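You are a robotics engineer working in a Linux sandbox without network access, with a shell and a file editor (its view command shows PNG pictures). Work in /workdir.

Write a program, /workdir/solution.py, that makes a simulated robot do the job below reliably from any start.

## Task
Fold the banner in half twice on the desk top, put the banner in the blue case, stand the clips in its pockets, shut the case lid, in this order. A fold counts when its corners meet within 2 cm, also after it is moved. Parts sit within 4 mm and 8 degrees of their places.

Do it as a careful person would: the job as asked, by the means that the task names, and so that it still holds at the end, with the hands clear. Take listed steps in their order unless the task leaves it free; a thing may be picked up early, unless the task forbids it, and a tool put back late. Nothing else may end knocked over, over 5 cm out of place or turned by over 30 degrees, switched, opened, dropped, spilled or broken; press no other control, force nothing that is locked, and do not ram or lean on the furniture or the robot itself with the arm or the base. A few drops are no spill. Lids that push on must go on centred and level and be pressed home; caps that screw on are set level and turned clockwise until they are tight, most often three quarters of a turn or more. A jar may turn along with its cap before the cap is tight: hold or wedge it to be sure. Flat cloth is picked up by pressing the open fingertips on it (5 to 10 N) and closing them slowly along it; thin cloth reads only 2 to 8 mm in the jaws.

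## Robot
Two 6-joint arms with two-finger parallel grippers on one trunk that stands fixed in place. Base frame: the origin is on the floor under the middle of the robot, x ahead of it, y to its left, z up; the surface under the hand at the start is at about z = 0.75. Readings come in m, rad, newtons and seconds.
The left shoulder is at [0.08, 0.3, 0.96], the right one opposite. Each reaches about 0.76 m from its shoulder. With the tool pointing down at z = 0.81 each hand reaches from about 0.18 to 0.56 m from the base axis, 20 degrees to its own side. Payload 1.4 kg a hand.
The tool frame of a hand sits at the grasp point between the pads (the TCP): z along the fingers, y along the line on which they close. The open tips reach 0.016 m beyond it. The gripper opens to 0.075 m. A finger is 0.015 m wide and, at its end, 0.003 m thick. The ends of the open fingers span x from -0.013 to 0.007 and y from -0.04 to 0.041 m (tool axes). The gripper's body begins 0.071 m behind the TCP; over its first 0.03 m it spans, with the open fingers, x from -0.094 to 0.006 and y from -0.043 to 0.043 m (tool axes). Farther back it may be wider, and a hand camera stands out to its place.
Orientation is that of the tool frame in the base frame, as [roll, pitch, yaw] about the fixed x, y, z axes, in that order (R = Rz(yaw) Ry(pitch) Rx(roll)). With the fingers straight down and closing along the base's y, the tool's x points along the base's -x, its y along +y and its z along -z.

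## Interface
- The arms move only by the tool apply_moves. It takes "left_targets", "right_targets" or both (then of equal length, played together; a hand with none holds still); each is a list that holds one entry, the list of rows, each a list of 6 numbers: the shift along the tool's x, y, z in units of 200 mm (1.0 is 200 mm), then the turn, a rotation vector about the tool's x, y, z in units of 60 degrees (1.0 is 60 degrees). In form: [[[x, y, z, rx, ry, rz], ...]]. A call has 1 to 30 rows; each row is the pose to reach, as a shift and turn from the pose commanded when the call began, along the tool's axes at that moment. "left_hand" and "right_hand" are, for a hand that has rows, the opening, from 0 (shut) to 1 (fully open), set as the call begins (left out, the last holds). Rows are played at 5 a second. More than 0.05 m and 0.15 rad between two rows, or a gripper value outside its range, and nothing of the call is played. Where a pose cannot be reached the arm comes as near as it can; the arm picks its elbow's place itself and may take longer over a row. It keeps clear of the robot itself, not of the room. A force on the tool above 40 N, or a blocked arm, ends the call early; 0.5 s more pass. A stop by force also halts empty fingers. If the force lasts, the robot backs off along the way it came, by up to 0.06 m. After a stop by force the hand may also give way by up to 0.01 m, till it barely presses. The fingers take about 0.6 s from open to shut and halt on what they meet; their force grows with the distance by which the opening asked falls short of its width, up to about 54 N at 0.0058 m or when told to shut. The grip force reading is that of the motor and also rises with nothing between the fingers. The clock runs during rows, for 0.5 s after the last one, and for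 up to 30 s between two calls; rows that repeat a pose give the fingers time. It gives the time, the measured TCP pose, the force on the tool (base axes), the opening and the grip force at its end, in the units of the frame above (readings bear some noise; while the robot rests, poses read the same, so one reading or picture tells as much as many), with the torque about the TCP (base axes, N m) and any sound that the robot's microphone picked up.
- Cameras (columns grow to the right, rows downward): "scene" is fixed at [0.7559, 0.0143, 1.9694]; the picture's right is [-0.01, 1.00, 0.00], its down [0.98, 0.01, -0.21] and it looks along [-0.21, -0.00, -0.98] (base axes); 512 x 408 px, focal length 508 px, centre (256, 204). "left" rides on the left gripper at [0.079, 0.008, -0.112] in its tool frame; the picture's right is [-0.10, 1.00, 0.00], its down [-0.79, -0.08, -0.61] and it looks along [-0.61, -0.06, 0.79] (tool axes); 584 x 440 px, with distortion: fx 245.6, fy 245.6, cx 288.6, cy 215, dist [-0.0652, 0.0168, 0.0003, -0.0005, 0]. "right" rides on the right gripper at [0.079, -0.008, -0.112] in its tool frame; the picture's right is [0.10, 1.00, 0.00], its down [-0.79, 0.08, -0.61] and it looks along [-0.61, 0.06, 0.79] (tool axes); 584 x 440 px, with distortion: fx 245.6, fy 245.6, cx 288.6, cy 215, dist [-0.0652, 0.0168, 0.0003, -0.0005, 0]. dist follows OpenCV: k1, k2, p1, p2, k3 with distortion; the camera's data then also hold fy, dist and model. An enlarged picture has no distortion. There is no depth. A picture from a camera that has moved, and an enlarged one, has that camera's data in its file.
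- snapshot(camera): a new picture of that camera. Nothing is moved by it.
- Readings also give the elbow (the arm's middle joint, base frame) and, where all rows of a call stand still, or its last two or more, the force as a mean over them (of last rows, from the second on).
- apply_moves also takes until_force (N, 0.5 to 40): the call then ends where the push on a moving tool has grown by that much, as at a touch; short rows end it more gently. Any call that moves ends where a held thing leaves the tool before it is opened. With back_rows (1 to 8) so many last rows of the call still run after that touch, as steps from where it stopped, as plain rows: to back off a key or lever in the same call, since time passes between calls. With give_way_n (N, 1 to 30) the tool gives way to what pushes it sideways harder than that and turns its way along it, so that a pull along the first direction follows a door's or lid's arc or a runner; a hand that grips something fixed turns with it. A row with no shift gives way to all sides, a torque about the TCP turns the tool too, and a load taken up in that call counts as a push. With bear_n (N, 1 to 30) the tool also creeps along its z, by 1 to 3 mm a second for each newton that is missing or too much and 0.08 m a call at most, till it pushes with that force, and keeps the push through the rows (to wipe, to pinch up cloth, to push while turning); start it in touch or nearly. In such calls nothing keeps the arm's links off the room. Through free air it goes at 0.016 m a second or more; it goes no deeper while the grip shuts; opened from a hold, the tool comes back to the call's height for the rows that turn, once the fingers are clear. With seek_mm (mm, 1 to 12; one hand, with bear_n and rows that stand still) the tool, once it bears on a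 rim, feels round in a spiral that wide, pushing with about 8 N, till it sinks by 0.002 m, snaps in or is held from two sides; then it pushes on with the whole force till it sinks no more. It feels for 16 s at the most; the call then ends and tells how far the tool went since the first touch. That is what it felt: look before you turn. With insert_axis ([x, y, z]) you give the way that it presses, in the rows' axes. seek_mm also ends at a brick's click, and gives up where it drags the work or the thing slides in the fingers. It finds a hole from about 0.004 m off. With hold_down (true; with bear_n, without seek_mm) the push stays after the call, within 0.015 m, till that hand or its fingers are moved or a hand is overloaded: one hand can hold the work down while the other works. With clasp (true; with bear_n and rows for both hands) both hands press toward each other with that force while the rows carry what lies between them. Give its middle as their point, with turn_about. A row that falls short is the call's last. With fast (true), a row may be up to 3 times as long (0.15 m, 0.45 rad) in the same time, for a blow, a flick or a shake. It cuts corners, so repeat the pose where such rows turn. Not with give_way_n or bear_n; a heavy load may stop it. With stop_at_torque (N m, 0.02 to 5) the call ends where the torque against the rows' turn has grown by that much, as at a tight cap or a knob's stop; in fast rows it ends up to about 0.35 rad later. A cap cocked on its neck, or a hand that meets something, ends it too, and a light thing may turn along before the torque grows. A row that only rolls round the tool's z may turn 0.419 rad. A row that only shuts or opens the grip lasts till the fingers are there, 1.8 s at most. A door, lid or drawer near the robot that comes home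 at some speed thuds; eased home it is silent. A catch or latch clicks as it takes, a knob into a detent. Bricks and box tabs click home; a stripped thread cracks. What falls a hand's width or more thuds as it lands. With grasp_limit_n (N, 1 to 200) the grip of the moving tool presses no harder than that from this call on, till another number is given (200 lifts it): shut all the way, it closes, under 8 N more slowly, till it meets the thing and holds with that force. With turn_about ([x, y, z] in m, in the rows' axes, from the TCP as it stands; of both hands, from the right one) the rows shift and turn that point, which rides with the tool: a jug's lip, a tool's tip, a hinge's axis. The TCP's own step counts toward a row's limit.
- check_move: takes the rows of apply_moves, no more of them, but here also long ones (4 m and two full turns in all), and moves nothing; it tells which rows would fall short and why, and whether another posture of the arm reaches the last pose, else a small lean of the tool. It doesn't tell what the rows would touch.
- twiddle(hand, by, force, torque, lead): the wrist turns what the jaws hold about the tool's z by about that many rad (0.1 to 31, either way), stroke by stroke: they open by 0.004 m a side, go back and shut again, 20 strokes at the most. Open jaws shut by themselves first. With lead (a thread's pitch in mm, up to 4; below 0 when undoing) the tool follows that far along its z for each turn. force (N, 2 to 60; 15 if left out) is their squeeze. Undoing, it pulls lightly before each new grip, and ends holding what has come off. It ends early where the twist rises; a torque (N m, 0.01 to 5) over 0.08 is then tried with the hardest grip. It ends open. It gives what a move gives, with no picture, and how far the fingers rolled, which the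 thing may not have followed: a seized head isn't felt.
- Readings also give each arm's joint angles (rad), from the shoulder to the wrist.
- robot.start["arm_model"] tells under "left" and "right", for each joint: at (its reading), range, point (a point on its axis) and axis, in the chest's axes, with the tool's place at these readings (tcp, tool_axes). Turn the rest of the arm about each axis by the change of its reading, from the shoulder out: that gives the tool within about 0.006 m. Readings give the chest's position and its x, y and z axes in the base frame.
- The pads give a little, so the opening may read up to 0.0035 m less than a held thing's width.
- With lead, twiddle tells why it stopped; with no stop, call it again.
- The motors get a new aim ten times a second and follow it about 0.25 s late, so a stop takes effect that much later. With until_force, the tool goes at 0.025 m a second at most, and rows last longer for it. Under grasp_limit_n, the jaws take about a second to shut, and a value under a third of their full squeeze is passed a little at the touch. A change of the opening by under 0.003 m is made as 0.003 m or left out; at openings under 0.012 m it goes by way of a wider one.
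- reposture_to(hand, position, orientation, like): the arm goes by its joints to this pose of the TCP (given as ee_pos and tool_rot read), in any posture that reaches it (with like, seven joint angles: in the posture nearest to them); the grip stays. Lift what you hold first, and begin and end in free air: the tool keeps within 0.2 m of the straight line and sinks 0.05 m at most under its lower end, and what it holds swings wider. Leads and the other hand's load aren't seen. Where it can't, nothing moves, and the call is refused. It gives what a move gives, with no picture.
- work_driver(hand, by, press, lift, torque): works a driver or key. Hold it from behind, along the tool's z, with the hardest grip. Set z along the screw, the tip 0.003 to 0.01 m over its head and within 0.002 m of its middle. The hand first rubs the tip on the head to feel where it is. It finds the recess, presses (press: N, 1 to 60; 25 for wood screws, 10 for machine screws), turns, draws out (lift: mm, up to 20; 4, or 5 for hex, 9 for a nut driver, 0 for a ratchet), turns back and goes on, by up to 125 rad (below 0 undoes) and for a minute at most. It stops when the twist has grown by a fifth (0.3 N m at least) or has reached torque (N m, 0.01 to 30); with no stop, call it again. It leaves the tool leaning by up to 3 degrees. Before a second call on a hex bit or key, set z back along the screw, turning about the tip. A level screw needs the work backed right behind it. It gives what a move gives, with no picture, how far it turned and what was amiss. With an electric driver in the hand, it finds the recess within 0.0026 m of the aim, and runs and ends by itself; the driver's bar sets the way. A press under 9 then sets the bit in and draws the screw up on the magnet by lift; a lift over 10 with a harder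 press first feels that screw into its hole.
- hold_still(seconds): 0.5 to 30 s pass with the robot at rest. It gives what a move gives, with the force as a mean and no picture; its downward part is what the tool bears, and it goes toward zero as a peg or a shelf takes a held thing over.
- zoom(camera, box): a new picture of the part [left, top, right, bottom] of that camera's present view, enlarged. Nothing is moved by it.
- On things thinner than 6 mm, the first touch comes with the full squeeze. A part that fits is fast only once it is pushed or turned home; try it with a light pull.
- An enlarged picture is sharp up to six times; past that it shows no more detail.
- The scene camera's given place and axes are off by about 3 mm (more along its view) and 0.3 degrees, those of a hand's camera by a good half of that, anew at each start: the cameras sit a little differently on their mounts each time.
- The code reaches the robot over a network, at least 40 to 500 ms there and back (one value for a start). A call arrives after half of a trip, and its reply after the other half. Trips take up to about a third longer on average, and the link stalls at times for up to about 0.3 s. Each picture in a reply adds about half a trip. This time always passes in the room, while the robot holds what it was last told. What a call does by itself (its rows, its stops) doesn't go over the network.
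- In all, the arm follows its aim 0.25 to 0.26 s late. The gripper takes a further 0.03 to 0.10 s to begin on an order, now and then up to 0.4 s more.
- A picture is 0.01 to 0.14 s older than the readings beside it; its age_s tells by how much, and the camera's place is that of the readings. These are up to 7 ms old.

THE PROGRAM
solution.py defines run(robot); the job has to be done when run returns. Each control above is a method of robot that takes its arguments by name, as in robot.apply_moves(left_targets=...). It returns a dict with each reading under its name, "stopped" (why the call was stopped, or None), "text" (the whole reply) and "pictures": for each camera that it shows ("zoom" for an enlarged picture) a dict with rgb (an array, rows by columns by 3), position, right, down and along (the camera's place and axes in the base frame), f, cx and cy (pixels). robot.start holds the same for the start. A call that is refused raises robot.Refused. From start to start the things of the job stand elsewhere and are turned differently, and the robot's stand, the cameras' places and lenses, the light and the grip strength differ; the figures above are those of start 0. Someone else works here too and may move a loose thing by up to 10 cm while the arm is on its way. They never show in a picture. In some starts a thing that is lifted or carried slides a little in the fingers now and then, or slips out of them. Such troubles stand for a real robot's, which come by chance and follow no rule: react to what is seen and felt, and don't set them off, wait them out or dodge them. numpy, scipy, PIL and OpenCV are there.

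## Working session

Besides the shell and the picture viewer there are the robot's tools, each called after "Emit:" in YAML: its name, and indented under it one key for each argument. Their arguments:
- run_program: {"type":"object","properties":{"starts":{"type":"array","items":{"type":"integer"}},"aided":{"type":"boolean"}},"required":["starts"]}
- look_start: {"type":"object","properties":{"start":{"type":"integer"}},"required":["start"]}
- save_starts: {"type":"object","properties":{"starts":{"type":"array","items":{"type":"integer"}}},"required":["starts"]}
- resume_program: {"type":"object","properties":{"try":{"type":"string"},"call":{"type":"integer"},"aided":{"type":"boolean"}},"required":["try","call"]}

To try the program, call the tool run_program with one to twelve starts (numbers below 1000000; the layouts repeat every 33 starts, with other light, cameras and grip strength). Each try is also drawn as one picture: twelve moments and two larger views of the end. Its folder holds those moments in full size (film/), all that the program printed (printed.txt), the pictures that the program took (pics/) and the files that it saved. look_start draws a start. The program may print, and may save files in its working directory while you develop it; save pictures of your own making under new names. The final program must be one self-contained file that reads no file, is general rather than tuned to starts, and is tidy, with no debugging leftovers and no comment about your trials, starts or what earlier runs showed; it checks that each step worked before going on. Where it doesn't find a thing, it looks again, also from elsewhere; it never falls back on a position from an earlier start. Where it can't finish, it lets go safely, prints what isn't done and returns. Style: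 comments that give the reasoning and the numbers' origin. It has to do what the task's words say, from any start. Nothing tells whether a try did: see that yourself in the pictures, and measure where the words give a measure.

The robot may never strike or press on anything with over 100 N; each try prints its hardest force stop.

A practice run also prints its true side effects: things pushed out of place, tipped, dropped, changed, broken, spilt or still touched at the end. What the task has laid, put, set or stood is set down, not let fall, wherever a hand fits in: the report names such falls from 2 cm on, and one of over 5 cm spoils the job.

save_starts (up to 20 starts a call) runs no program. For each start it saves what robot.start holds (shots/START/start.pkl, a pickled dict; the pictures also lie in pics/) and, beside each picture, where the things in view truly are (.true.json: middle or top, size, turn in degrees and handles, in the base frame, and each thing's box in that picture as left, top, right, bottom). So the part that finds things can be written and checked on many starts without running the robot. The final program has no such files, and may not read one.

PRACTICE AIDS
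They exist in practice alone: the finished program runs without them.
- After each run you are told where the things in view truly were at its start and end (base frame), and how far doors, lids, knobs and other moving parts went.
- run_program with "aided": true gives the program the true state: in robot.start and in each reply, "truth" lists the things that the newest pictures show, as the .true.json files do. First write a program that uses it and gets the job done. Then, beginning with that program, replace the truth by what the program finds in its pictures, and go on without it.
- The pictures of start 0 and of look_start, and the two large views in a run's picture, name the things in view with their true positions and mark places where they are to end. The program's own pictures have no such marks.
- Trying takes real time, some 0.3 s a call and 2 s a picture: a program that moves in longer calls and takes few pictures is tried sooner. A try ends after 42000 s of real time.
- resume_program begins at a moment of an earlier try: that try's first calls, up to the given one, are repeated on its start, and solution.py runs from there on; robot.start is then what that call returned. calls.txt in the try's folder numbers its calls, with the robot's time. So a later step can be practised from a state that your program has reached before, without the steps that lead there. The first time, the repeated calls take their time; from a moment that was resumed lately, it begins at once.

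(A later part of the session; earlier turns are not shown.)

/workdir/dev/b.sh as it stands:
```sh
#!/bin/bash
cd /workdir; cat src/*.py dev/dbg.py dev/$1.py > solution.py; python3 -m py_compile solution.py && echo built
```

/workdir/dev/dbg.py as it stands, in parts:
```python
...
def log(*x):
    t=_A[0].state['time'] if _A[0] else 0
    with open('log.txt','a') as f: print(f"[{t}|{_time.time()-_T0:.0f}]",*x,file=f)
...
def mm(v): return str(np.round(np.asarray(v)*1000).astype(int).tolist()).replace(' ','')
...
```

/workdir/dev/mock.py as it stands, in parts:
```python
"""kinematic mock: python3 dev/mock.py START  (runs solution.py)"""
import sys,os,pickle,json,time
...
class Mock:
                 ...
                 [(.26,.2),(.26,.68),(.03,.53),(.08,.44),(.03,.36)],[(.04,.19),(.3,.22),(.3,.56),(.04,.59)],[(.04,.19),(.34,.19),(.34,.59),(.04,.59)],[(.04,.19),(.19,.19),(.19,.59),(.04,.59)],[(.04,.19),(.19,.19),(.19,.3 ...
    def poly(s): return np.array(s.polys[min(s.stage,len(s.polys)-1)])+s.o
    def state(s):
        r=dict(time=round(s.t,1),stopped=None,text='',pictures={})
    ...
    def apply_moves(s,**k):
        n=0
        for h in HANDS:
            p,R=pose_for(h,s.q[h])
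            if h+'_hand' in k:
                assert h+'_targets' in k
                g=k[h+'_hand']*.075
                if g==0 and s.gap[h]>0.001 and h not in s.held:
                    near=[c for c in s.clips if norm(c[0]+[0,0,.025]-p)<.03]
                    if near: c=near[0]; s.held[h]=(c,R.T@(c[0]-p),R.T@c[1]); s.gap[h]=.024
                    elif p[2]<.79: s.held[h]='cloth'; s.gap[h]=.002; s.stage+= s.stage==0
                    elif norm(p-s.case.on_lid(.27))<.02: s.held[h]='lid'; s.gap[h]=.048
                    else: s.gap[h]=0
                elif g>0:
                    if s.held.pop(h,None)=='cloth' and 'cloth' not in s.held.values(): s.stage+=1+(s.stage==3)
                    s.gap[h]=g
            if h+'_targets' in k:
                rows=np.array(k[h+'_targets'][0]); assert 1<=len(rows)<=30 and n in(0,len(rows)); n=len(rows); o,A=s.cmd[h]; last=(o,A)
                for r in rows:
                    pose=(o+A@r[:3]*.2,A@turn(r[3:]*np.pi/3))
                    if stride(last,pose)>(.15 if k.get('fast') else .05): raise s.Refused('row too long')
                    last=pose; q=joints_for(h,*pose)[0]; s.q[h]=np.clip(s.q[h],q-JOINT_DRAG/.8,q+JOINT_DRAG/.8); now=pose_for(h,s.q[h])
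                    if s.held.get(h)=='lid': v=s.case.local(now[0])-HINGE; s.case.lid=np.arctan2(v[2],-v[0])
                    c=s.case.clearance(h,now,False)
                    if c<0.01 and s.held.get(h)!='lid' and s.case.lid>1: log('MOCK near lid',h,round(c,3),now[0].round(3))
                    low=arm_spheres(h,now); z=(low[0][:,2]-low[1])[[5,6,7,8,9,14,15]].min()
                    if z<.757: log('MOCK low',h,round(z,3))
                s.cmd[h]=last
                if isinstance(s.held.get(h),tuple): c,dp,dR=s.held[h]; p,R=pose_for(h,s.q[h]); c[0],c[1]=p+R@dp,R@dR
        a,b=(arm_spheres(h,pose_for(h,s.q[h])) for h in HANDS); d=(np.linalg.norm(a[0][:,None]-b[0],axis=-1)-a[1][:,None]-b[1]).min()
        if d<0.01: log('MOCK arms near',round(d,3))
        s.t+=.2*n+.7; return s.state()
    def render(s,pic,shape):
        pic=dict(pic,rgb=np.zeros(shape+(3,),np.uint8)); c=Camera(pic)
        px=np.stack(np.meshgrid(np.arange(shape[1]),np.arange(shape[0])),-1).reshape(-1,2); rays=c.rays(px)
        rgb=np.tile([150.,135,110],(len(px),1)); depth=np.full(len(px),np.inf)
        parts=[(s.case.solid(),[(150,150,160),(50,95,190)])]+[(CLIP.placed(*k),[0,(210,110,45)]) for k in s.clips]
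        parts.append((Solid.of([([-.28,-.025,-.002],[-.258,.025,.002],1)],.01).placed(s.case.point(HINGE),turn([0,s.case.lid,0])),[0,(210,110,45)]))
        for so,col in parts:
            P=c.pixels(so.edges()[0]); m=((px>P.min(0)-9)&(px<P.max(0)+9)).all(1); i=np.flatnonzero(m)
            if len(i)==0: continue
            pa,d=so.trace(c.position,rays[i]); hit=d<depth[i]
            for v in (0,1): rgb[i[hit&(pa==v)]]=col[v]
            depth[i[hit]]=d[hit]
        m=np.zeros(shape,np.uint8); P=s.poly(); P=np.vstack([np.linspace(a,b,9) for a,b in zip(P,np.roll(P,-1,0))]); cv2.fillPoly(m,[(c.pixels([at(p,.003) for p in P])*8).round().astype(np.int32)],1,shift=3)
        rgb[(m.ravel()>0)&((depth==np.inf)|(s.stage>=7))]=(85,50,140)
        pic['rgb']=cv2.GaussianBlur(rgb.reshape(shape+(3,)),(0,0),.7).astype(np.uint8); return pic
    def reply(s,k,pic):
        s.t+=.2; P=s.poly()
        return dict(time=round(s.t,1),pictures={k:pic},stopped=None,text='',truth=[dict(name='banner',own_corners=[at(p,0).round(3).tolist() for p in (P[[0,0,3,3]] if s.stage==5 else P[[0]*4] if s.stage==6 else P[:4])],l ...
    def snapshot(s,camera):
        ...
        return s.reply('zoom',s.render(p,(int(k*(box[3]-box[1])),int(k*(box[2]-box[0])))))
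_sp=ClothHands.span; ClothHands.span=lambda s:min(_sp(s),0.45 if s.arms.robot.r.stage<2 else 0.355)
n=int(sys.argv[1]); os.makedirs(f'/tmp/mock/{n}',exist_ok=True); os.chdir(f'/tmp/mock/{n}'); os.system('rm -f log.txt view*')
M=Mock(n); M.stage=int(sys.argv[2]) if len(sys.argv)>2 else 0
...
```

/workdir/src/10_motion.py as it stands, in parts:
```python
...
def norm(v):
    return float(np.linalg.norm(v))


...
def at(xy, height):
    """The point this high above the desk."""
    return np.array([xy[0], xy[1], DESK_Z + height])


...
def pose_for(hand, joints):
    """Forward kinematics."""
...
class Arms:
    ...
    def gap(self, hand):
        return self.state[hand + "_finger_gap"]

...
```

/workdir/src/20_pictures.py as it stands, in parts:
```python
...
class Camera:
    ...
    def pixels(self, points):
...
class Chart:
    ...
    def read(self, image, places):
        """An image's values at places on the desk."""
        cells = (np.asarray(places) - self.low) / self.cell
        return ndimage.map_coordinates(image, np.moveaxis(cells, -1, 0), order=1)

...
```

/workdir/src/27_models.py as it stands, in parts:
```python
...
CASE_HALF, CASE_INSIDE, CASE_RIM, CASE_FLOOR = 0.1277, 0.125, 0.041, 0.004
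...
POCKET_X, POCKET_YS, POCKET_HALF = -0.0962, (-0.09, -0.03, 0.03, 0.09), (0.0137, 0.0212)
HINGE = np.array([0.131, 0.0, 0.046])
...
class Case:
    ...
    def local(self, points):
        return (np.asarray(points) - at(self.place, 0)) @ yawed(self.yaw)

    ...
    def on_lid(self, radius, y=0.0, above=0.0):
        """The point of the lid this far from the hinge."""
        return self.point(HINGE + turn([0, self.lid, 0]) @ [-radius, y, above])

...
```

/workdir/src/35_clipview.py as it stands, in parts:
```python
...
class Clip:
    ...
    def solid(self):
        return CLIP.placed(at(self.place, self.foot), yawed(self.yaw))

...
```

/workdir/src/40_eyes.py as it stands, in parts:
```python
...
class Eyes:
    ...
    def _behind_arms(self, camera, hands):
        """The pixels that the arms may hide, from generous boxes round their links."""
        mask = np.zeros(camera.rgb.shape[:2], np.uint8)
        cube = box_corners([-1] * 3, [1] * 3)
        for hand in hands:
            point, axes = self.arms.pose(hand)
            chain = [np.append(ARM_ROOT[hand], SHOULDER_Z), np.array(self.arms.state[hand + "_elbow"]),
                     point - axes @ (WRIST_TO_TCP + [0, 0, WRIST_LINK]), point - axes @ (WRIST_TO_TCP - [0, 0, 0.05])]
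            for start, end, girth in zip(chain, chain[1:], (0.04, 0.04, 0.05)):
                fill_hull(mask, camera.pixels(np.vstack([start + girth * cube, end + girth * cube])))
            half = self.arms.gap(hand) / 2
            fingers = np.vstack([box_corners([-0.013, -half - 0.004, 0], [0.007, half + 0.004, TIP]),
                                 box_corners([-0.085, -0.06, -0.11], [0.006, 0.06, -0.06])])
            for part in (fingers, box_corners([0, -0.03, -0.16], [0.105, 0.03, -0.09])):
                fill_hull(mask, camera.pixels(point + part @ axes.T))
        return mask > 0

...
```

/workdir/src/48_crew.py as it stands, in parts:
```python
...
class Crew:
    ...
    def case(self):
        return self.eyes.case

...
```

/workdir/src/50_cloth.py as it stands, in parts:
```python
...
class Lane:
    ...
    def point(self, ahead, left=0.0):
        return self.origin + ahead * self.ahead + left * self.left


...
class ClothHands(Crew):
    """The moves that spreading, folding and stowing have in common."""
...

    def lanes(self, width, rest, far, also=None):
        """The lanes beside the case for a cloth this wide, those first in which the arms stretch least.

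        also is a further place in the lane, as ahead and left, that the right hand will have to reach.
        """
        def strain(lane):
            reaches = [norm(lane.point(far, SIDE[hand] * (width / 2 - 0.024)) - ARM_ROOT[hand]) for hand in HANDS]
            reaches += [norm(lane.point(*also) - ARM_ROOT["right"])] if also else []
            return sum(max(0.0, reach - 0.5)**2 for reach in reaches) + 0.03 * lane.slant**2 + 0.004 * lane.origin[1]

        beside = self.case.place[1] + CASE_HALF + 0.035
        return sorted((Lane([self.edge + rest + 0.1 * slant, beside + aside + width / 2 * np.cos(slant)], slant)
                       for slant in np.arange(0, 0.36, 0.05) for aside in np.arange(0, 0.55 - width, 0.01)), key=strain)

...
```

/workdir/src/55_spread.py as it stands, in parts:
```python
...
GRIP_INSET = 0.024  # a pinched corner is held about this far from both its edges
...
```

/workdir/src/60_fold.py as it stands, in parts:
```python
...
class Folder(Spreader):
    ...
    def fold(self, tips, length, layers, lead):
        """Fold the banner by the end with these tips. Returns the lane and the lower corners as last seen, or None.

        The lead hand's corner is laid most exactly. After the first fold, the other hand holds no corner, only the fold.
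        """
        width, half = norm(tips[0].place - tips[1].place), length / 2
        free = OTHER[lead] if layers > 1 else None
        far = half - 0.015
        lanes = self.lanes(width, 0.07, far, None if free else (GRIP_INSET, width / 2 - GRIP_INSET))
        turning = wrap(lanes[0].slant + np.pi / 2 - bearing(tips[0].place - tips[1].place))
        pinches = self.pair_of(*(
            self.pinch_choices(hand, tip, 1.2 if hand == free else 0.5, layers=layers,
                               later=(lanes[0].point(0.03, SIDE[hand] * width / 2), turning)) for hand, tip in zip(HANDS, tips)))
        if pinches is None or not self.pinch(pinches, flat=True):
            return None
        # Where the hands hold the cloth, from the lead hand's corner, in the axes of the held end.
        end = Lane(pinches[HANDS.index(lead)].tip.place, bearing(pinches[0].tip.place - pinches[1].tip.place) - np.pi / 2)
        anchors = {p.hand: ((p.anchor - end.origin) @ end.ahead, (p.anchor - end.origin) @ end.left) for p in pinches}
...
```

```bash
cd /workdir && sed -i 's/            chain = \[np.append(ARM_ROOT/            links = [np.append(ARM_ROOT/; s/in zip(chain, chain\[1:\], (0.04/in zip(links, links[1:], (0.04/' src/40_eyes.py && python3 - <<'P'
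p='dev/mock.py'; s=open(p).read()
s=s.replace("    def poly(s): return np.array(s.polys[min(s.stage,len(s.polys)-1)])+s.o\n",'''    def lp(s,P): return np.array([s.lane.point(*p) for p in P])
    def stripes(s):
        return {3:[[(.026,-.15),(.034,-.15),(.034,.15),(.026,.15)]],4:[[(.026,-.15),(.034,-.15),(.034,.15),(.026,.15)]],5:[[(0,-.074),(.15,-.074),(.15,-.066),(0,-.066)]]}.get(s.stage,[])
    def poly(s):
        if s.stage==0: return np.array(s.polys[0])+s.o
        if s.stage==1: p=pose_for('left',s.q['left'])[0][:2]; return p+[(0,-.42),(.06,-.3),(.04,-.12),(-.04,-.12),(-.06,-.3)]
        if s.stage==2: return s.lp([(.24,-.25),(.24,.25),(0,.07),(.05,0),(0,-.07)])
        if s.stage==3: return s.lp([(0,-.15),(.3,-.15),(.3,.15),(0,.15)])
        if s.stage==4: return s.lp([(0,-.15),(.2,-.15),(.2,.15),(0,.15)])
        if s.stage==5: return s.lp([(0,-.1),(.15,-.1),(.15,.1),(0,.1)])
        return np.array([(.131,-.1),(.281,-.1),(.281,.1),(.131,.1)])+s.o
''')
s=s.replace("s.stage+= s.stage==0","s.stage+= s.stage in(0,5)")
s=s.replace("                    if s.held.pop(h,None)=='cloth' and 'cloth' not in s.held.values(): s.stage+=1+(s.stage==3)\n","                    s.held.pop(h,None)\n")
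s=s.replace("        rgb[(m.ravel()>0)&((depth==np.inf)|(s.stage>=7))]=(85,50,140)\n",'''        rgb[(m.ravel()>0)&((depth==np.inf)|(s.stage>=6))]=(85,50,140)
        for P in s.stripes():
            m=np.zeros(shape,np.uint8); P=s.lp(P); P=np.vstack([np.linspace(a,b,9) for a,b in zip(P,np.roll(P,-1,0))]); cv2.fillPoly(m,[(c.pixels([at(p,.003) for p in P])*8).round().astype(np.int32)],1,shift=3)
            rgb[(m.ravel()>0)&(depth==np.inf)]=(170,160,190)
''')
s=s.replace("(P[[0,0,3,3]] if s.stage==5 else P[[0]*4] if s.stage==6 else P[:4])","(P[[0,0,3,3]] if s.stage==4 else P[[0]*4] if s.stage>=5 else P[:4])")
s=s.replace("_sp=ClothHands.span; ClothHands.span=lambda s:min(_sp(s),0.45 if s.arms.robot.r.stage<2 else 0.355)",'''_sp=ClothHands.span; ClothHands.span=lambda s:min(_sp(s),0.452 if s.arms.robot.r.stage<2 else 0.255)
_lf=ClothHands.lane_for
def lf(s,*a):
    M.lane=_lf(s,*a); M.stage+=1; log('MOCK stage',M.stage,'lane',mm(M.lane.origin-M.o),round(M.lane.slant,2)); return M.lane
ClothHands.lane_for=lf''')
s=s.replace("                    elif norm(p-s.case.on_lid(.27))<.02: s.held[h]='lid'; s.gap[h]=.048","                    elif norm(p-s.case.on_lid(.27))<.02: s.held[h]='lid'; s.gap[h]=.06")
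s=s.replace("                    if s.held.get(h)=='lid': v=s.case.local(now[0])-HINGE; s.case.lid=np.arctan2(v[2],-v[0])","                    if s.held.get(h)=='lid': v=s.case.local(now[0])-HINGE; s.case.lid=np.arctan2(v[2],-v[0]); s.case.lid*=s.case.lid>.15")
s=s.replace("                    if z<.757: log('MOCK low',h,round(z,3))","                    if z<.757: log('MOCK low',h,round(z,3))\n                    bb=np.linalg.norm(np.maximum(np.abs(low[0]-[0,0,.45])-[.163,.44,.4],0),axis=1)-low[1]\n                    if bb.min()<0.005: log('MOCK beam',h,round(bb.min(),3),bb.argmin())")
s=s.replace("c[0],c[1]=p+R@dp,R@dR","c[0],c[1]=p+R@dp,R@dR; c[0][2]=max(c[0][2],.754 if norm(p[:2]-s.case.place)<.16 else .75)")
s=s.replace("            if h+'_hand' in k:\n","            if h+'_hand' in k and k[h+'_hand']*.075>0.001 and h not in s.held: s.gap[h]=k[h+'_hand']*.075\n            if h+'_hand' in k:\n")
open(p,'w').write(s)
P
dev/b.sh e14; time python3 dev/mock.py 0 | cut -c1-190 | grep -vE "cal |ban |corners-left|checkpoint" | head -150
```

```text
built
[1.9|1] case [435,-315] [ -0. 105.] 1.0
[22.3|3] clips [('[433,323]', 84, np.float64(1.0)), ('[506,490]', 5, np.float64(1.0)), ('[563,251]', 35, np.float64(1.0)), ('[606,327]', 74, np.float64(0.99))]
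[25.2|4] sight l [-1,0] 83 foot 0 1.0
[28.0|4] pick l [433,323] yaw 83 tilt 0.0 twist 0.0 off [0,0,2]
[28.9|4] gap 0.024
[33.1|4] put l [305,470] off [2,0,-3] [0, 0, 0]
[37.0|4] clips [('[307,471]', 35, np.float64(1.0)), ('[506,490]', 5, np.float64(1.0)), ('[563,251]', 35, np.float64(1.0)), ('[606,327]', 74, np.float64(0.99))]
[40.1|4] sight l [0,0] 74 foot 0 1.0
[42.7|4] pick l [606,327] yaw 74 tilt 0.4 twist 0.0 off [1,0,1]
[43.6|4] gap 0.024
[47.8|4] put l [385,470] off [2,1,-3] [0, 0, 0]
[51.7|4] clips [('[307,471]', 35, np.float64(1.0)), ('[387,472]', 28, np.float64(1.0)), ('[506,490]', 5, np.float64(1.0)), ('[563,251]', 35, np.float64(1.0))]
[54.8|5] sight l [0,0] 34 foot 0 1.0
[57.6|5] pick l [563,251] yaw 34 tilt 0.3 twist 0.0 off [0,0,3]
[58.5|5] gap 0.024
[62.5|5] put l [575,470] off [1,0,-2] [0, 0, 0]
[67.0|5] clips [('[307,471]', 35, np.float64(1.0)), ('[387,472]', 28, np.float64(1.0)), ('[506,490]', 5, np.float64(1.0)), ('[577,470]', 18, np.float64(1.0))]
[67.0|5] ROUND diagonal None
[75.8|5] pinch l [383,155] ang 33 yaw -6 tilt 0.0 askew 90  press 0,0,-18 shut 1,-2,-20 up -0,-2,23 gap 0.002
[95.3|6] pinch r [359,-174] ang 52 yaw 58 tilt 0.0 askew 60  press -0,-0,-18 shut 15,2,-21 up 15,1,23 gap 0.002
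[100.9|6] taut 447 held 0.5
[100.9|6] MOCK stage 2 lane [40,410] 0.0
[115.0|7] ROUND edge 0.5
[124.4|7] pinch l [539,343] ang 54 yaw -17 tilt 0.0 askew 10  press -0,0,-17 shut 20,-2,-21 up 20,-1,22 gap 0.002
[124.4|7] pinch r [300,165] ang 93 yaw 82 tilt 0.2 askew 0  press 0,0,-17 shut 19,-0,-19 up 19,-1,22 gap 0.002
[131.0|7] taut 250 held 0.3
[131.0|7] MOCK stage 3 lane [70,312] 0.0
[145.7|7] edge [328,148] [329,-153] off 1 bends 3 missing [3,2]
[150.0|8]   corner l exp [328,148] got ('[2,-1]', '1')
[150.0|8]   corner r exp [329,-153] got ('[0,0]', '1')
[155.9|8] pinch l [330,147] ang 90 yaw 45 tilt 0.0 askew 0  press 0,0,-18 shut 19,-1,-19 up 19,-1,23 gap 0.002
[155.9|8] pinch r [329,-153] ang 90 yaw 135 tilt 0.0 askew 0  press 0,-0,-18 shut 19,0,-19 up 18,0,23 gap 0.002
[155.9|8] grasp {'left': (45, 0.0), 'right': (135, 0.0)} 87 span 250 drop 376
[155.9|8] MOCK stage 4 lane [70,313] 0.0
[155.9|8] lane [330,-2] 0.0 anchors {'left': '[24,-24]', 'right': '[24,-276]'}
[166.2|9]   corner l exp [330,149] got ('[0,0]', '1')
[166.2|9]   corner r exp [330,-152] got ('[-1,1]', '1')
[169.6|9]  tips [('[355,124,12]', '[1,0,2]'), ('[353,-125,10]', '[0,0,0]')]
[176.5|10] FOLD1 seen [[0,2],[1,-2],[-3,2]]
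[176.5|10] FOLD1 true [0,0,0] [0,0,0]
[180.4|10]   corner l exp [530,149] got ('[0,0]', '1')
[180.4|10]   corner r exp [328,149] got ('[1,-1]', '2')
[186.3|10] pinch l [530,149] ang 90 yaw -25 tilt 0.2 askew 20  press -0,0,-17 shut 21,-1,-20 up 21,-1,22 gap 0.002
[186.3|11] pinch r [330,148] ang 90 yaw 45 tilt 0.4 askew 0  press -0,0,-17 shut 21,-2,-21 up 21,-1,22 gap 0.002
[186.3|11] grasp {'left': (44, 0.0), 'right': (137, 0.2)} 21 span 154 drop 273
[186.3|11] MOCK stage 5 lane [70,264] 0.0
[186.3|11] lane [330,-51] 0.0 anchors {'left': '[31,180]', 'right': '[24,24]'}
[196.2|11]   corner r exp [330,-152] got ('[1,1]', '1')
[198.3|12]  tips [('[361,27,13]', '[0,0,-1]'), ('[355,-128,14]', '[1,0,0]')]
[205.0|13] FOLD2 seen [-2,0]
[205.0|13] FOLD2 true 0 [[0,0,0],[0,0,0],[0,0,0],[0,0,0]]
[205.0|13] case [435,-315] [ -0. 105.] 1.0
[205.0|13] STOW [405,-153] 203 0.0 0.2 -2
[215.6|13] pinch r [405,-156] ang 90 yaw 0 tilt 0.2 askew 0  press 0,-0,-18 shut 34,3,-19 up 35,2,23 gap 0.002
[224.3|16]  tips [('[161,501,234]', '[1,1,0]'), ('[468,-356,18]', '[1,-1,2]')]
[229.8|17] case [435,-315] [ -0. 105.] 1.0
[229.8|17] STOWED x [-41,109] y [-97,103]
[229.8|17] FOLD2 true 0 [[0,0,0],[0,0,0],[0,0,0],[0,0,0]]
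[229.8|17] STOW RESULT True
[229.8|17] case [435,-315] [ -0. 105.] 1.0
[229.8|18] clips at case []
[229.8|18] clips [('[307,471]', 35, np.float64(1.0)), ('[387,472]', 28, np.float64(1.0)), ('[506,490]', 5, np.float64(1.0)), ('[577,470]', 18, np.float64(1.0))]
[232.9|18] sight l [-1,0] 35 foot 0 0.99
[235.7|18] pick l [307,470] yaw 35 tilt 0.0 twist 0.0 off [0,0,2]
[236.6|18] gap 0.024
[243.4|18] put l [310,35] off [1,-1,-3] [0, 0, 0]
[252.2|18] sight r [1,-1] 59 foot 0 1.0
[254.8|18] pick r [311,34] yaw 59 tilt 0 twist 3.1 off [0,0,2]
[255.7|18] gap 0.024
[261.0|19]   case from hand [0,0,0] [-0.  0. -0.] 1.0
[261.0|19]   seat [-2.6 -0.5 34.6] [0.9 0.6 0.2] 1.0 off [ 0.7 -1.6 51. ]
[261.0|19]     true [1,-2,36] -90 0 [] F [0, 0, 0]
[263.7|19]   case from hand [0,0,0] [ 0. -0.  0.] 0.97
[263.7|19]   seat [-2.6 -0.4 34.5] [ 0.8  0.9 -0. ] 1.0 off [-1.8  3.4 21.6]
[263.7|19]     true [-2,3,6] -90 0 [] F [0, 0, 0]
[265.8|19]     true [-3,4,-10] -90 0 [] F [0, 0, 0]
[267.3|20]     true [3,4,-14] -90 0 [] F [0, 0, 0]
[268.8|20]     true [4,-4,-14] -91 0 [] F [0, 0, 0]
[273.1|21]   case from hand [0,0,0] [ 0. -0.  0.] 1.0
[273.1|21]   seat [-2.8 -0.1 27.5] [ 0.5  1.4 -0. ] 1.0 off [-1.4 -0.1 -0.4]
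[273.1|21]     true [-1,0,-15] -90 0 [] F [0, 0, 0]
[278.9|21] case [435,-315] [ -0. 105.] 1.0
[278.9|21] clips at case [('[-22,85]', 109, np.float64(0.15)), ('[0,86]', 109, np.float64(0.23))]
[283.9|22] case [435,-315] [ -0. 105.] 1.0
[283.9|23] clips at case [('[-22,85]', 109, np.float64(0.15)), ('[0,86]', 109, np.float64(0.23))]
[288.9|23] case [435,-315] [ -0. 105.] 1.0
[288.9|24] clips at case [('[-22,85]', 109, np.float64(0.15)), ('[0,86]', 109, np.float64(0.23))]
[293.9|24] case [435,-315] [ -0. 105.] 1.0
[293.9|25] clips at case [('[-22,85]', 109, np.float64(0.15)), ('[0,86]', 109, np.float64(0.23))]
[298.9|26] case [435,-315] [ -0. 105.] 1.0
[298.9|26] clips at case [('[-22,85]', 109, np.float64(0.15)), ('[0,86]', 109, np.float64(0.23))]
[303.9|27] case [435,-315] [ -0. 105.] 1.0
[303.9|27] clips at case [('[-22,85]', 109, np.float64(0.15)), ('[0,86]', 109, np.float64(0.23))]
[308.9|28] case [435,-315] [ -0. 105.] 1.0
[308.9|28] clips at case [('[-22,85]', 109, np.float64(0.15)), ('[0,86]', 109, np.float64(0.23))]
[313.9|29] case [435,-315] [ -0. 105.] 1.0
[313.9|29] clips at case [('[-22,85]', 109, np.float64(0.15)), ('[0,86]', 109, np.float64(0.23))]
[318.9|30] case [435,-315] [ -0. 105.] 1.0
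[318.9|31] clips at case [('[-22,85]', 109, np.float64(0.15)), ('[0,86]', 109, np.float64(0.23))]
[323.9|31] case [435,-315] [ -0. 105.] 1.0
[323.9|32] clips at case [('[-22,85]', 109, np.float64(0.15)), ('[0,86]', 109, np.float64(0.23))]
[328.9|32] case [435,-315] [ -0. 105.] 1.0
[328.9|33] clips at case [('[-22,85]', 109, np.float64(0.15)), ('[0,86]', 109, np.float64(0.23))]
[331.6|33] Traceback (most recent call last):
  File "<string>", line 2118, in run
  File "<string>", line 2224, in main
  File "<string>", line 1997, in stand_clips
Trouble: not all clips would go into the pockets


real	0m33.874s
user	0m57.799s
sys	0m0.761s
```

```bash
cd /workdir && python3 - <<'P'
p='src/50_cloth.py'; s=open(p).read()
s=s.replace("def lanes(self, width, rest, far, also=None):","def lanes(self, width, rest, far, also=None, apart=0.035):")
s=s.replace("        also is a further place in the lane, as ahead and left, that the right hand will have to reach.\n","        also is a further place in the lane, as ahead and left, that the right hand will have to reach;\n        apart is the least distance of the cloth from the case.\n")
s=s.replace("beside = self.case.place[1] + CASE_HALF + 0.035","beside = self.case.place[1] + CASE_HALF + apart")
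open(p,'w').write(s)
p='src/60_fold.py'; s=open(p).read()
s=s.replace("        lanes = self.lanes(width, 0.07, far, None if free else (GRIP_INSET, width / 2 - GRIP_INSET))\n",
"""        # The next step needs the right hand: at the strip's left end, or between the packet and the case.
        lanes = self.lanes(width, 0.07, far, apart=0.06) if free else self.lanes(width, 0.07, far, (GRIP_INSET, width / 2 - GRIP_INSET))
""")
open(p,'w').write(s)
p='dev/mock.py'; s=open(p).read()
s=s.replace("parts=[(s.case.solid(),","cs=s.case.solid()\n        if s.stage>=6: k=np.flatnonzero((cs.paints==1)&(abs(cs.halves[:,1]-POCKET_HALF[1])<1e-4)); cs.middles[k,2]-=.0075\n        parts=[(cs,")
open(p,'w').write(s)
P
dev/b.sh e14; nproc; for n in 13 16 4 24 22 10 2 14; do (timeout 550 python3 dev/mock.py $n > /tmp/m$n.txt 2>&1 &) ; done; sleep 200; for n in 13 16 4 24 22 10 2 14; do echo == $n; grep -E "MOCK|TIGHT|Trace|Trouble|Error|grasp|STOW|DONE|ROUND|pinch|put" /tmp/m$n.txt | cut -c1-120 | sed 's/ press.*//; s/ off.*//' | awk '{k=$2 $3 $4; if(k!=p||$2!="MOCK")print; p=k}' | head -40; done
```

```text
built
2
== 13
[33.7|39] put l [485,670]
[48.2|42] put l [555,670]
[52.7|45] ROUND diagonal None
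[61.1|46] pinch l [382,354] ang 27 yaw -3 tilt 0.0 askew 90 
[81.0|49] pinch r [359,24] ang 53 yaw 58 tilt 0.0 askew 60 
[86.4|54] MOCK stage 2 lane [40,420] 0.0
[100.7|58] ROUND edge 0.5
[110.5|59] pinch l [539,552] ang 52 yaw -19 tilt 0.3 askew 10 
[110.5|60] pinch r [300,235] ang 85 yaw 96 tilt 0.5 askew 0 
[117.5|69] MOCK stage 3 lane [70,332] 0.0
[142.6|77] pinch l [330,366] ang 90 yaw 45 tilt 0.0 askew 0 
[142.6|77] pinch r [330,67] ang 90 yaw 135 tilt 0.0 askew 0 
[142.6|82] grasp {'left': (45, 0.0), 'right': (135, 0.0)} 73 span 249 drop 376
[142.6|82] MOCK stage 4 lane [70,313] 0.0
[163.2|105] ROUND diagonal None
[171.8|107] pinch l [333,348] ang 87 yaw 39 tilt 0.0 askew 0 
[188.8|116] ROUND diagonal None
[197.2|118] pinch l [333,348] ang 87 yaw 39 tilt 0.0 askew 0 
[214.2|127] ROUND diagonal None
[222.6|129] pinch l [333,348] ang 87 yaw 39 tilt 0.0 askew 0 
[239.6|137] ROUND diagonal None
[248.0|138] pinch l [333,348] ang 87 yaw 39 tilt 0.0 askew 0 
== 16
== 4
== 24
== 22
== 10
== 2
== 14
```

```bash
cd /workdir && sleep 120; sed -n '/MOCK stage 4/,/ROUND/p' /tmp/m13.txt | cut -c1-150;  for n in 16 4 24 22 10 2 14; do echo == $n; grep -E "MOCK|TIGHT|Trace|Trouble|Error|grasp|STOW|DONE|ROUND|pinch" /tmp/m$n.txt | cut -c1-120 | sed 's/ press.*//; s/ off.*//' | awk '{k=$2 $3 $4; if(k!=p||$2!="MOCK")print; p=k}' | tail -n +5 | head -24; done
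```

```text
[142.6|82] MOCK stage 4 lane [70,313] 0.0
[142.6|82] lane [330,198] 0.0 anchors {'left': '[24,-24]', 'right': '[24,-275]'}
[147.2|83]    hang corners-left [[8,-27,-44],[8,-27,-44],[8,3,-44],[8,3,-44]]
[152.9|85]   corner l exp [330,348] got ('[0,0]', '1')
[152.9|90]   corner r exp [330,48] got ('[-1,0]', '1')
[156.3|95]  tips [('[354,324,10]', '[0,0,0]'), ('[354,74,9]', '[1,-1,-1]')]
[156.3|95]   ban down [[330,48,0],[330,48,0],[330,348,0],[330,348,0]] 0 -750 [0,300,0,300]
[163.2|100]   ban  [[330,48,0],[330,48,0],[330,348,0],[330,348,0]] 0 -750 [0,300,0,300]
[163.2|100] FOLD1 seen [[0,1],[1,0],[-1,1]]
[163.2|100] FOLD1 true [0,0,0] [0,0,0]
[163.2|100] checkpoint fold1 120
[163.2|103] clips [('[556,671]', 37, np.float64(1.0)), ('[486,670]', 41, np.float64(1.0)), ('[415,672]', 101, np.float64(1.0)), ('[305,642]', 136, np.
[163.2|105]   ban  [[330,48,0],[330,48,0],[330,348,0],[330,348,0]] 0 -750 [0,300,0,300]
[163.2|105] ROUND diagonal None
== 16
[102.5|49] ROUND edge 0.5
[111.7|50] pinch l [540,183] ang 52 yaw -27 tilt 0.1 askew 0 
[111.7|51] pinch r [300,5] ang 89 yaw 81 tilt 0.0 askew 0 
[118.3|52] MOCK stage 3 lane [70,512] 0.0
[141.4|58] pinch l [330,147] ang 90 yaw 45 tilt 0.0 askew 0 
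[141.4|58] pinch r [330,-154] ang 90 yaw -45 tilt 0.0 askew 0 
[141.4|59] grasp {'left': (45, 0.0), 'right': (-45, 0.0)} 89 span 251 drop 376
[141.4|59] MOCK stage 4 lane [70,473] 0.0
[170.0|71] pinch l [529,109] ang 90 yaw -45 tilt 0.3 askew 0 
[170.0|72] pinch r [329,107] ang 90 yaw 35 tilt 0.4 askew 10 
[170.0|73] grasp {'left': (43, 0.0), 'right': (123, 0.2)} 19 span 151 drop 274
[170.0|73] MOCK stage 5 lane [70,439] 0.0
[189.1|86] STOW [404,-178] 203 0.0 0.2 161
[199.7|86] pinch r [404,-181] ang 90 yaw 0 tilt 0.2 askew 0 
[215.3|135] STOWED x [-44,107] y [-98,102]
[215.3|135] STOW RESULT True
[400.0|276] MOCK near lid right -0.002 [ 0.62  -0.515  1.069]
[432.6|283] MOCK low right 0.755
[437.9|286] DONE
== 4
[116.4|55] ROUND edge 0.5
[125.6|57] pinch l [588,233] ang 53 yaw -17 tilt 0.2 askew 10 
[125.6|58] pinch r [350,55] ang 91 yaw 79 tilt 0.0 askew 0 
[132.2|58] MOCK stage 3 lane [70,462] 0.0
[155.5|63] pinch l [381,147] ang 90 yaw 45 tilt 0.0 askew 0 
[155.5|63] pinch r [381,-153] ang 90 yaw -45 tilt 0.0 askew 0 
[155.5|65] grasp {'left': (45, 0.0), 'right': (-45, 0.0)} 88 span 250 drop 376
[155.5|65] MOCK stage 4 lane [70,424] 0.0
[183.6|79] pinch l [580,109] ang 90 yaw -25 tilt 0.3 askew 20 
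[183.6|80] pinch r [379,108] ang 90 yaw 45 tilt 0.6 askew 0 
[183.6|81] grasp {'left': (44, 0.0), 'right': (137, 0.2)} 21 span 154 drop 273
[183.6|81] MOCK stage 5 lane [70,459] 0.0
[205.5|93] STOW [455,-108] 203 0.0 0.2 180
[216.3|93] pinch r [455,-111] ang 90 yaw 0 tilt 0.2 askew 0 
[232.3|134] STOWED x [-44,107] y [-99,101]
[232.3|134] STOW RESULT True
[406.2|266] MOCK near lid right -0.002 [ 0.669 -0.465  1.068]
[438.8|273] MOCK low right 0.755
[444.1|277] DONE
== 24
[131.1|60] ROUND edge 0.5
[131.1|61] TIGHT ROUTE right 0.003 0.035
[131.1|61] MOCK near lid right 0.004 [ 0.509 -0.159  0.923]
[137.5|61] MOCK low right 0.755
[141.7|61] pinch l [489,494] ang 53 yaw -25 tilt 0.0 askew 0 
[141.7|62] pinch r [251,316] ang 97 yaw 81 tilt 0.7 askew 0 
[149.5|71] MOCK stage 3 lane [70,312] 0.0
[174.6|78] pinch l [281,297] ang 90 yaw 45 tilt 0.0 askew 0 
[174.6|79] pinch r [279,-2] ang 90 yaw 135 tilt 0.0 askew 0 
[174.6|83] grasp {'left': (45, 0.0), 'right': (135, 0.0)} 72 span 249 drop 376
[174.6|83] MOCK stage 4 lane [70,313] 0.0
[195.6|102] MOCK beam right -0.003 15
[202.0|104] MOCK low right 0.755
[202.0|104] MOCK beam right -0.003 15
[203.3|104] MOCK low right 0.752
[203.3|104] MOCK beam right 0.0 15
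[204.2|104] MOCK low right 0.75
[206.2|104] pinch l [480,299] ang 90 yaw -45 tilt 0.0 askew 0 
[206.2|106] pinch r [279,298] ang 90 yaw 45 tilt 0.7 askew 0 
[206.2|107] grasp {'left': (45, 0.0), 'right': (135, 0.2)} 18 span 151 drop 276
[206.2|107] MOCK stage 5 lane [70,289] 0.0
[225.3|131] STOW [355,23] 203 0.0 0.2 24
[236.5|131] pinch r [355,20] ang 90 yaw 0 tilt 0.2 askew 0 
[250.9|171] STOWED x [-43,108] y [-97,104]
== 22
[132.7|60] ROUND edge 0.5
[142.7|61] pinch l [589,444] ang 55 yaw -18 tilt 0.3 askew 10 
[142.7|62] pinch r [351,267] ang 90 yaw 78 tilt 0.6 askew 0 
[149.3|63] MOCK stage 3 lane [70,322] 0.0
[173.8|69] pinch l [380,257] ang 90 yaw 45 tilt 0.0 askew 0 
[173.8|70] pinch r [379,-43] ang 90 yaw 135 tilt 0.0 askew 0 
[173.8|73] grasp {'left': (45, 0.0), 'right': (135, 0.0)} 83 span 249 drop 376
[173.8|73] MOCK stage 4 lane [70,313] 0.0
[199.7|95] MOCK low right 0.755
[203.9|95] pinch l [579,249] ang 90 yaw -25 tilt 0.3 askew 20 
[203.9|96] pinch r [379,247] ang 90 yaw 45 tilt 0.7 askew 0 
[203.9|97] grasp {'left': (44, 0.0), 'right': (137, 0.2)} 21 span 153 drop 273
[203.9|97] MOCK stage 5 lane [70,288] 0.0
[222.6|125] STOW [455,-28] 203 0.0 0.2 23
[233.8|125] pinch r [455,-31] ang 90 yaw 0 tilt 0.2 askew 0 
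[248.4|162] STOWED x [-42,109] y [-95,106]
[248.4|162] STOW RESULT True
[429.9|297] MOCK near lid right -0.002 [ 0.67  -0.215  1.069]
[462.9|302] MOCK low right 0.755
[468.4|304] DONE
== 10
[116.6|58] ROUND edge 0.5
[126.4|59] pinch l [588,395] ang 55 yaw -26 tilt 0.3 askew 0 
[126.4|60] pinch r [350,215] ang 89 yaw 82 tilt 0.5 askew 0 
[133.0|68] MOCK stage 3 lane [70,312] 0.0
[157.9|77] pinch l [380,197] ang 90 yaw 45 tilt 0.0 askew 0 
[157.9|78] pinch r [380,-103] ang 90 yaw 135 tilt 0.0 askew 0 
[157.9|82] grasp {'left': (45, 0.0), 'right': (135, 0.0)} 88 span 250 drop 376
[157.9|82] MOCK stage 4 lane [70,314] 0.0
[187.6|102] pinch l [579,200] ang 90 yaw -45 tilt 0.4 askew 0 
[187.6|103] pinch r [379,198] ang 90 yaw 45 tilt 0.6 askew 0 
[187.6|104] grasp {'left': (44, 0.0), 'right': (134, 0.2)} 18 span 151 drop 276
[187.6|104] MOCK stage 5 lane [70,288] 0.0
[206.5|129] STOW [455,-78] 204 -0.0 0.2 23
[217.5|129] pinch r [455,-81] ang 90 yaw -0 tilt 0.2 askew 0 
[231.9|172] STOWED x [-44,107] y [-96,105]
[231.9|172] STOW RESULT True
[408.8|298] MOCK near lid right -0.002 [ 0.67  -0.264  1.069]
[441.4|302] MOCK low right 0.755
[446.7|304] DONE
== 2
[85.8|50] ROUND edge 0.5
[96.0|52] pinch l [489,394] ang 53 yaw -27 tilt 0.0 askew 0 
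[96.0|53] pinch r [252,215] ang 90 yaw 83 tilt 0.3 askew 0 
[103.0|54] MOCK stage 3 lane [70,312] 0.0
[127.9|61] pinch l [280,197] ang 90 yaw 46 tilt 0.0 askew 0 
[127.9|61] pinch r [280,-103] ang 90 yaw 126 tilt 0.0 askew 10 
[127.9|67] grasp {'left': (45, 0.0), 'right': (125, 0.0)} 79 span 251 drop 374
[127.9|67] MOCK stage 4 lane [70,313] 0.0
[158.5|85] pinch l [480,198] ang 90 yaw -25 tilt 0.0 askew 20 
[158.5|86] pinch r [280,197] ang 90 yaw 45 tilt 0.4 askew 0 
[158.5|87] grasp {'left': (44, 0.0), 'right': (137, 0.2)} 20 span 153 drop 273
[158.5|87] MOCK stage 5 lane [70,289] 0.0
[177.2|116] STOW [355,-79] 204 0.0 0.2 22
[188.0|117] pinch r [355,-82] ang 90 yaw 0 tilt 0.2 askew 0 
[202.2|159] STOWED x [-44,106] y [-94,107]
[202.2|159] STOW RESULT True
[346.9|270] MOCK beam left -0.008 15
[385.6|301] MOCK near lid right -0.002 [ 0.572 -0.264  1.075]
[416.9|305] MOCK beam right 0.005 15
[419.1|305] MOCK low right 0.754
[419.1|305] MOCK beam right 0.005 15
[424.4|306] DONE
== 14
[114.0|59] ROUND edge 0.5
[123.4|60] pinch l [539,345] ang 50 yaw -28 tilt 0.0 askew 0 
[123.4|61] pinch r [301,26] ang 91 yaw 96 tilt 0.0 askew 0 
[130.0|62] MOCK stage 3 lane [70,312] 0.0
[154.9|69] pinch l [331,147] ang 90 yaw 45 tilt 0.0 askew 0 
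[154.9|69] pinch r [330,-154] ang 90 yaw 125 tilt 0.0 askew 10 
[154.9|73] grasp {'left': (45, 0.0), 'right': (125, 0.0)} 86 span 251 drop 374
[154.9|73] MOCK stage 4 lane [70,314] 0.0
[185.1|93] pinch l [529,149] ang 90 yaw -25 tilt 0.2 askew 20 
[185.1|94] pinch r [330,148] ang 90 yaw 45 tilt 0.4 askew 0 
[185.1|95] grasp {'left': (44, 0.0), 'right': (137, 0.2)} 20 span 152 drop 273
[185.1|95] MOCK stage 5 lane [70,289] 0.0
[203.8|123] STOW [405,-129] 204 -0.0 0.2 22
[214.4|123] pinch r [405,-132] ang 90 yaw -0 tilt 0.2 askew 0 
[228.8|169] STOWED x [-47,104] y [-96,105]
[228.8|169] STOW RESULT True
[378.9|270] MOCK low left 0.755
[419.0|299] MOCK near lid right -0.002 [ 0.621 -0.315  1.071]
[451.6|304] MOCK low right 0.755
[456.9|305] DONE
```

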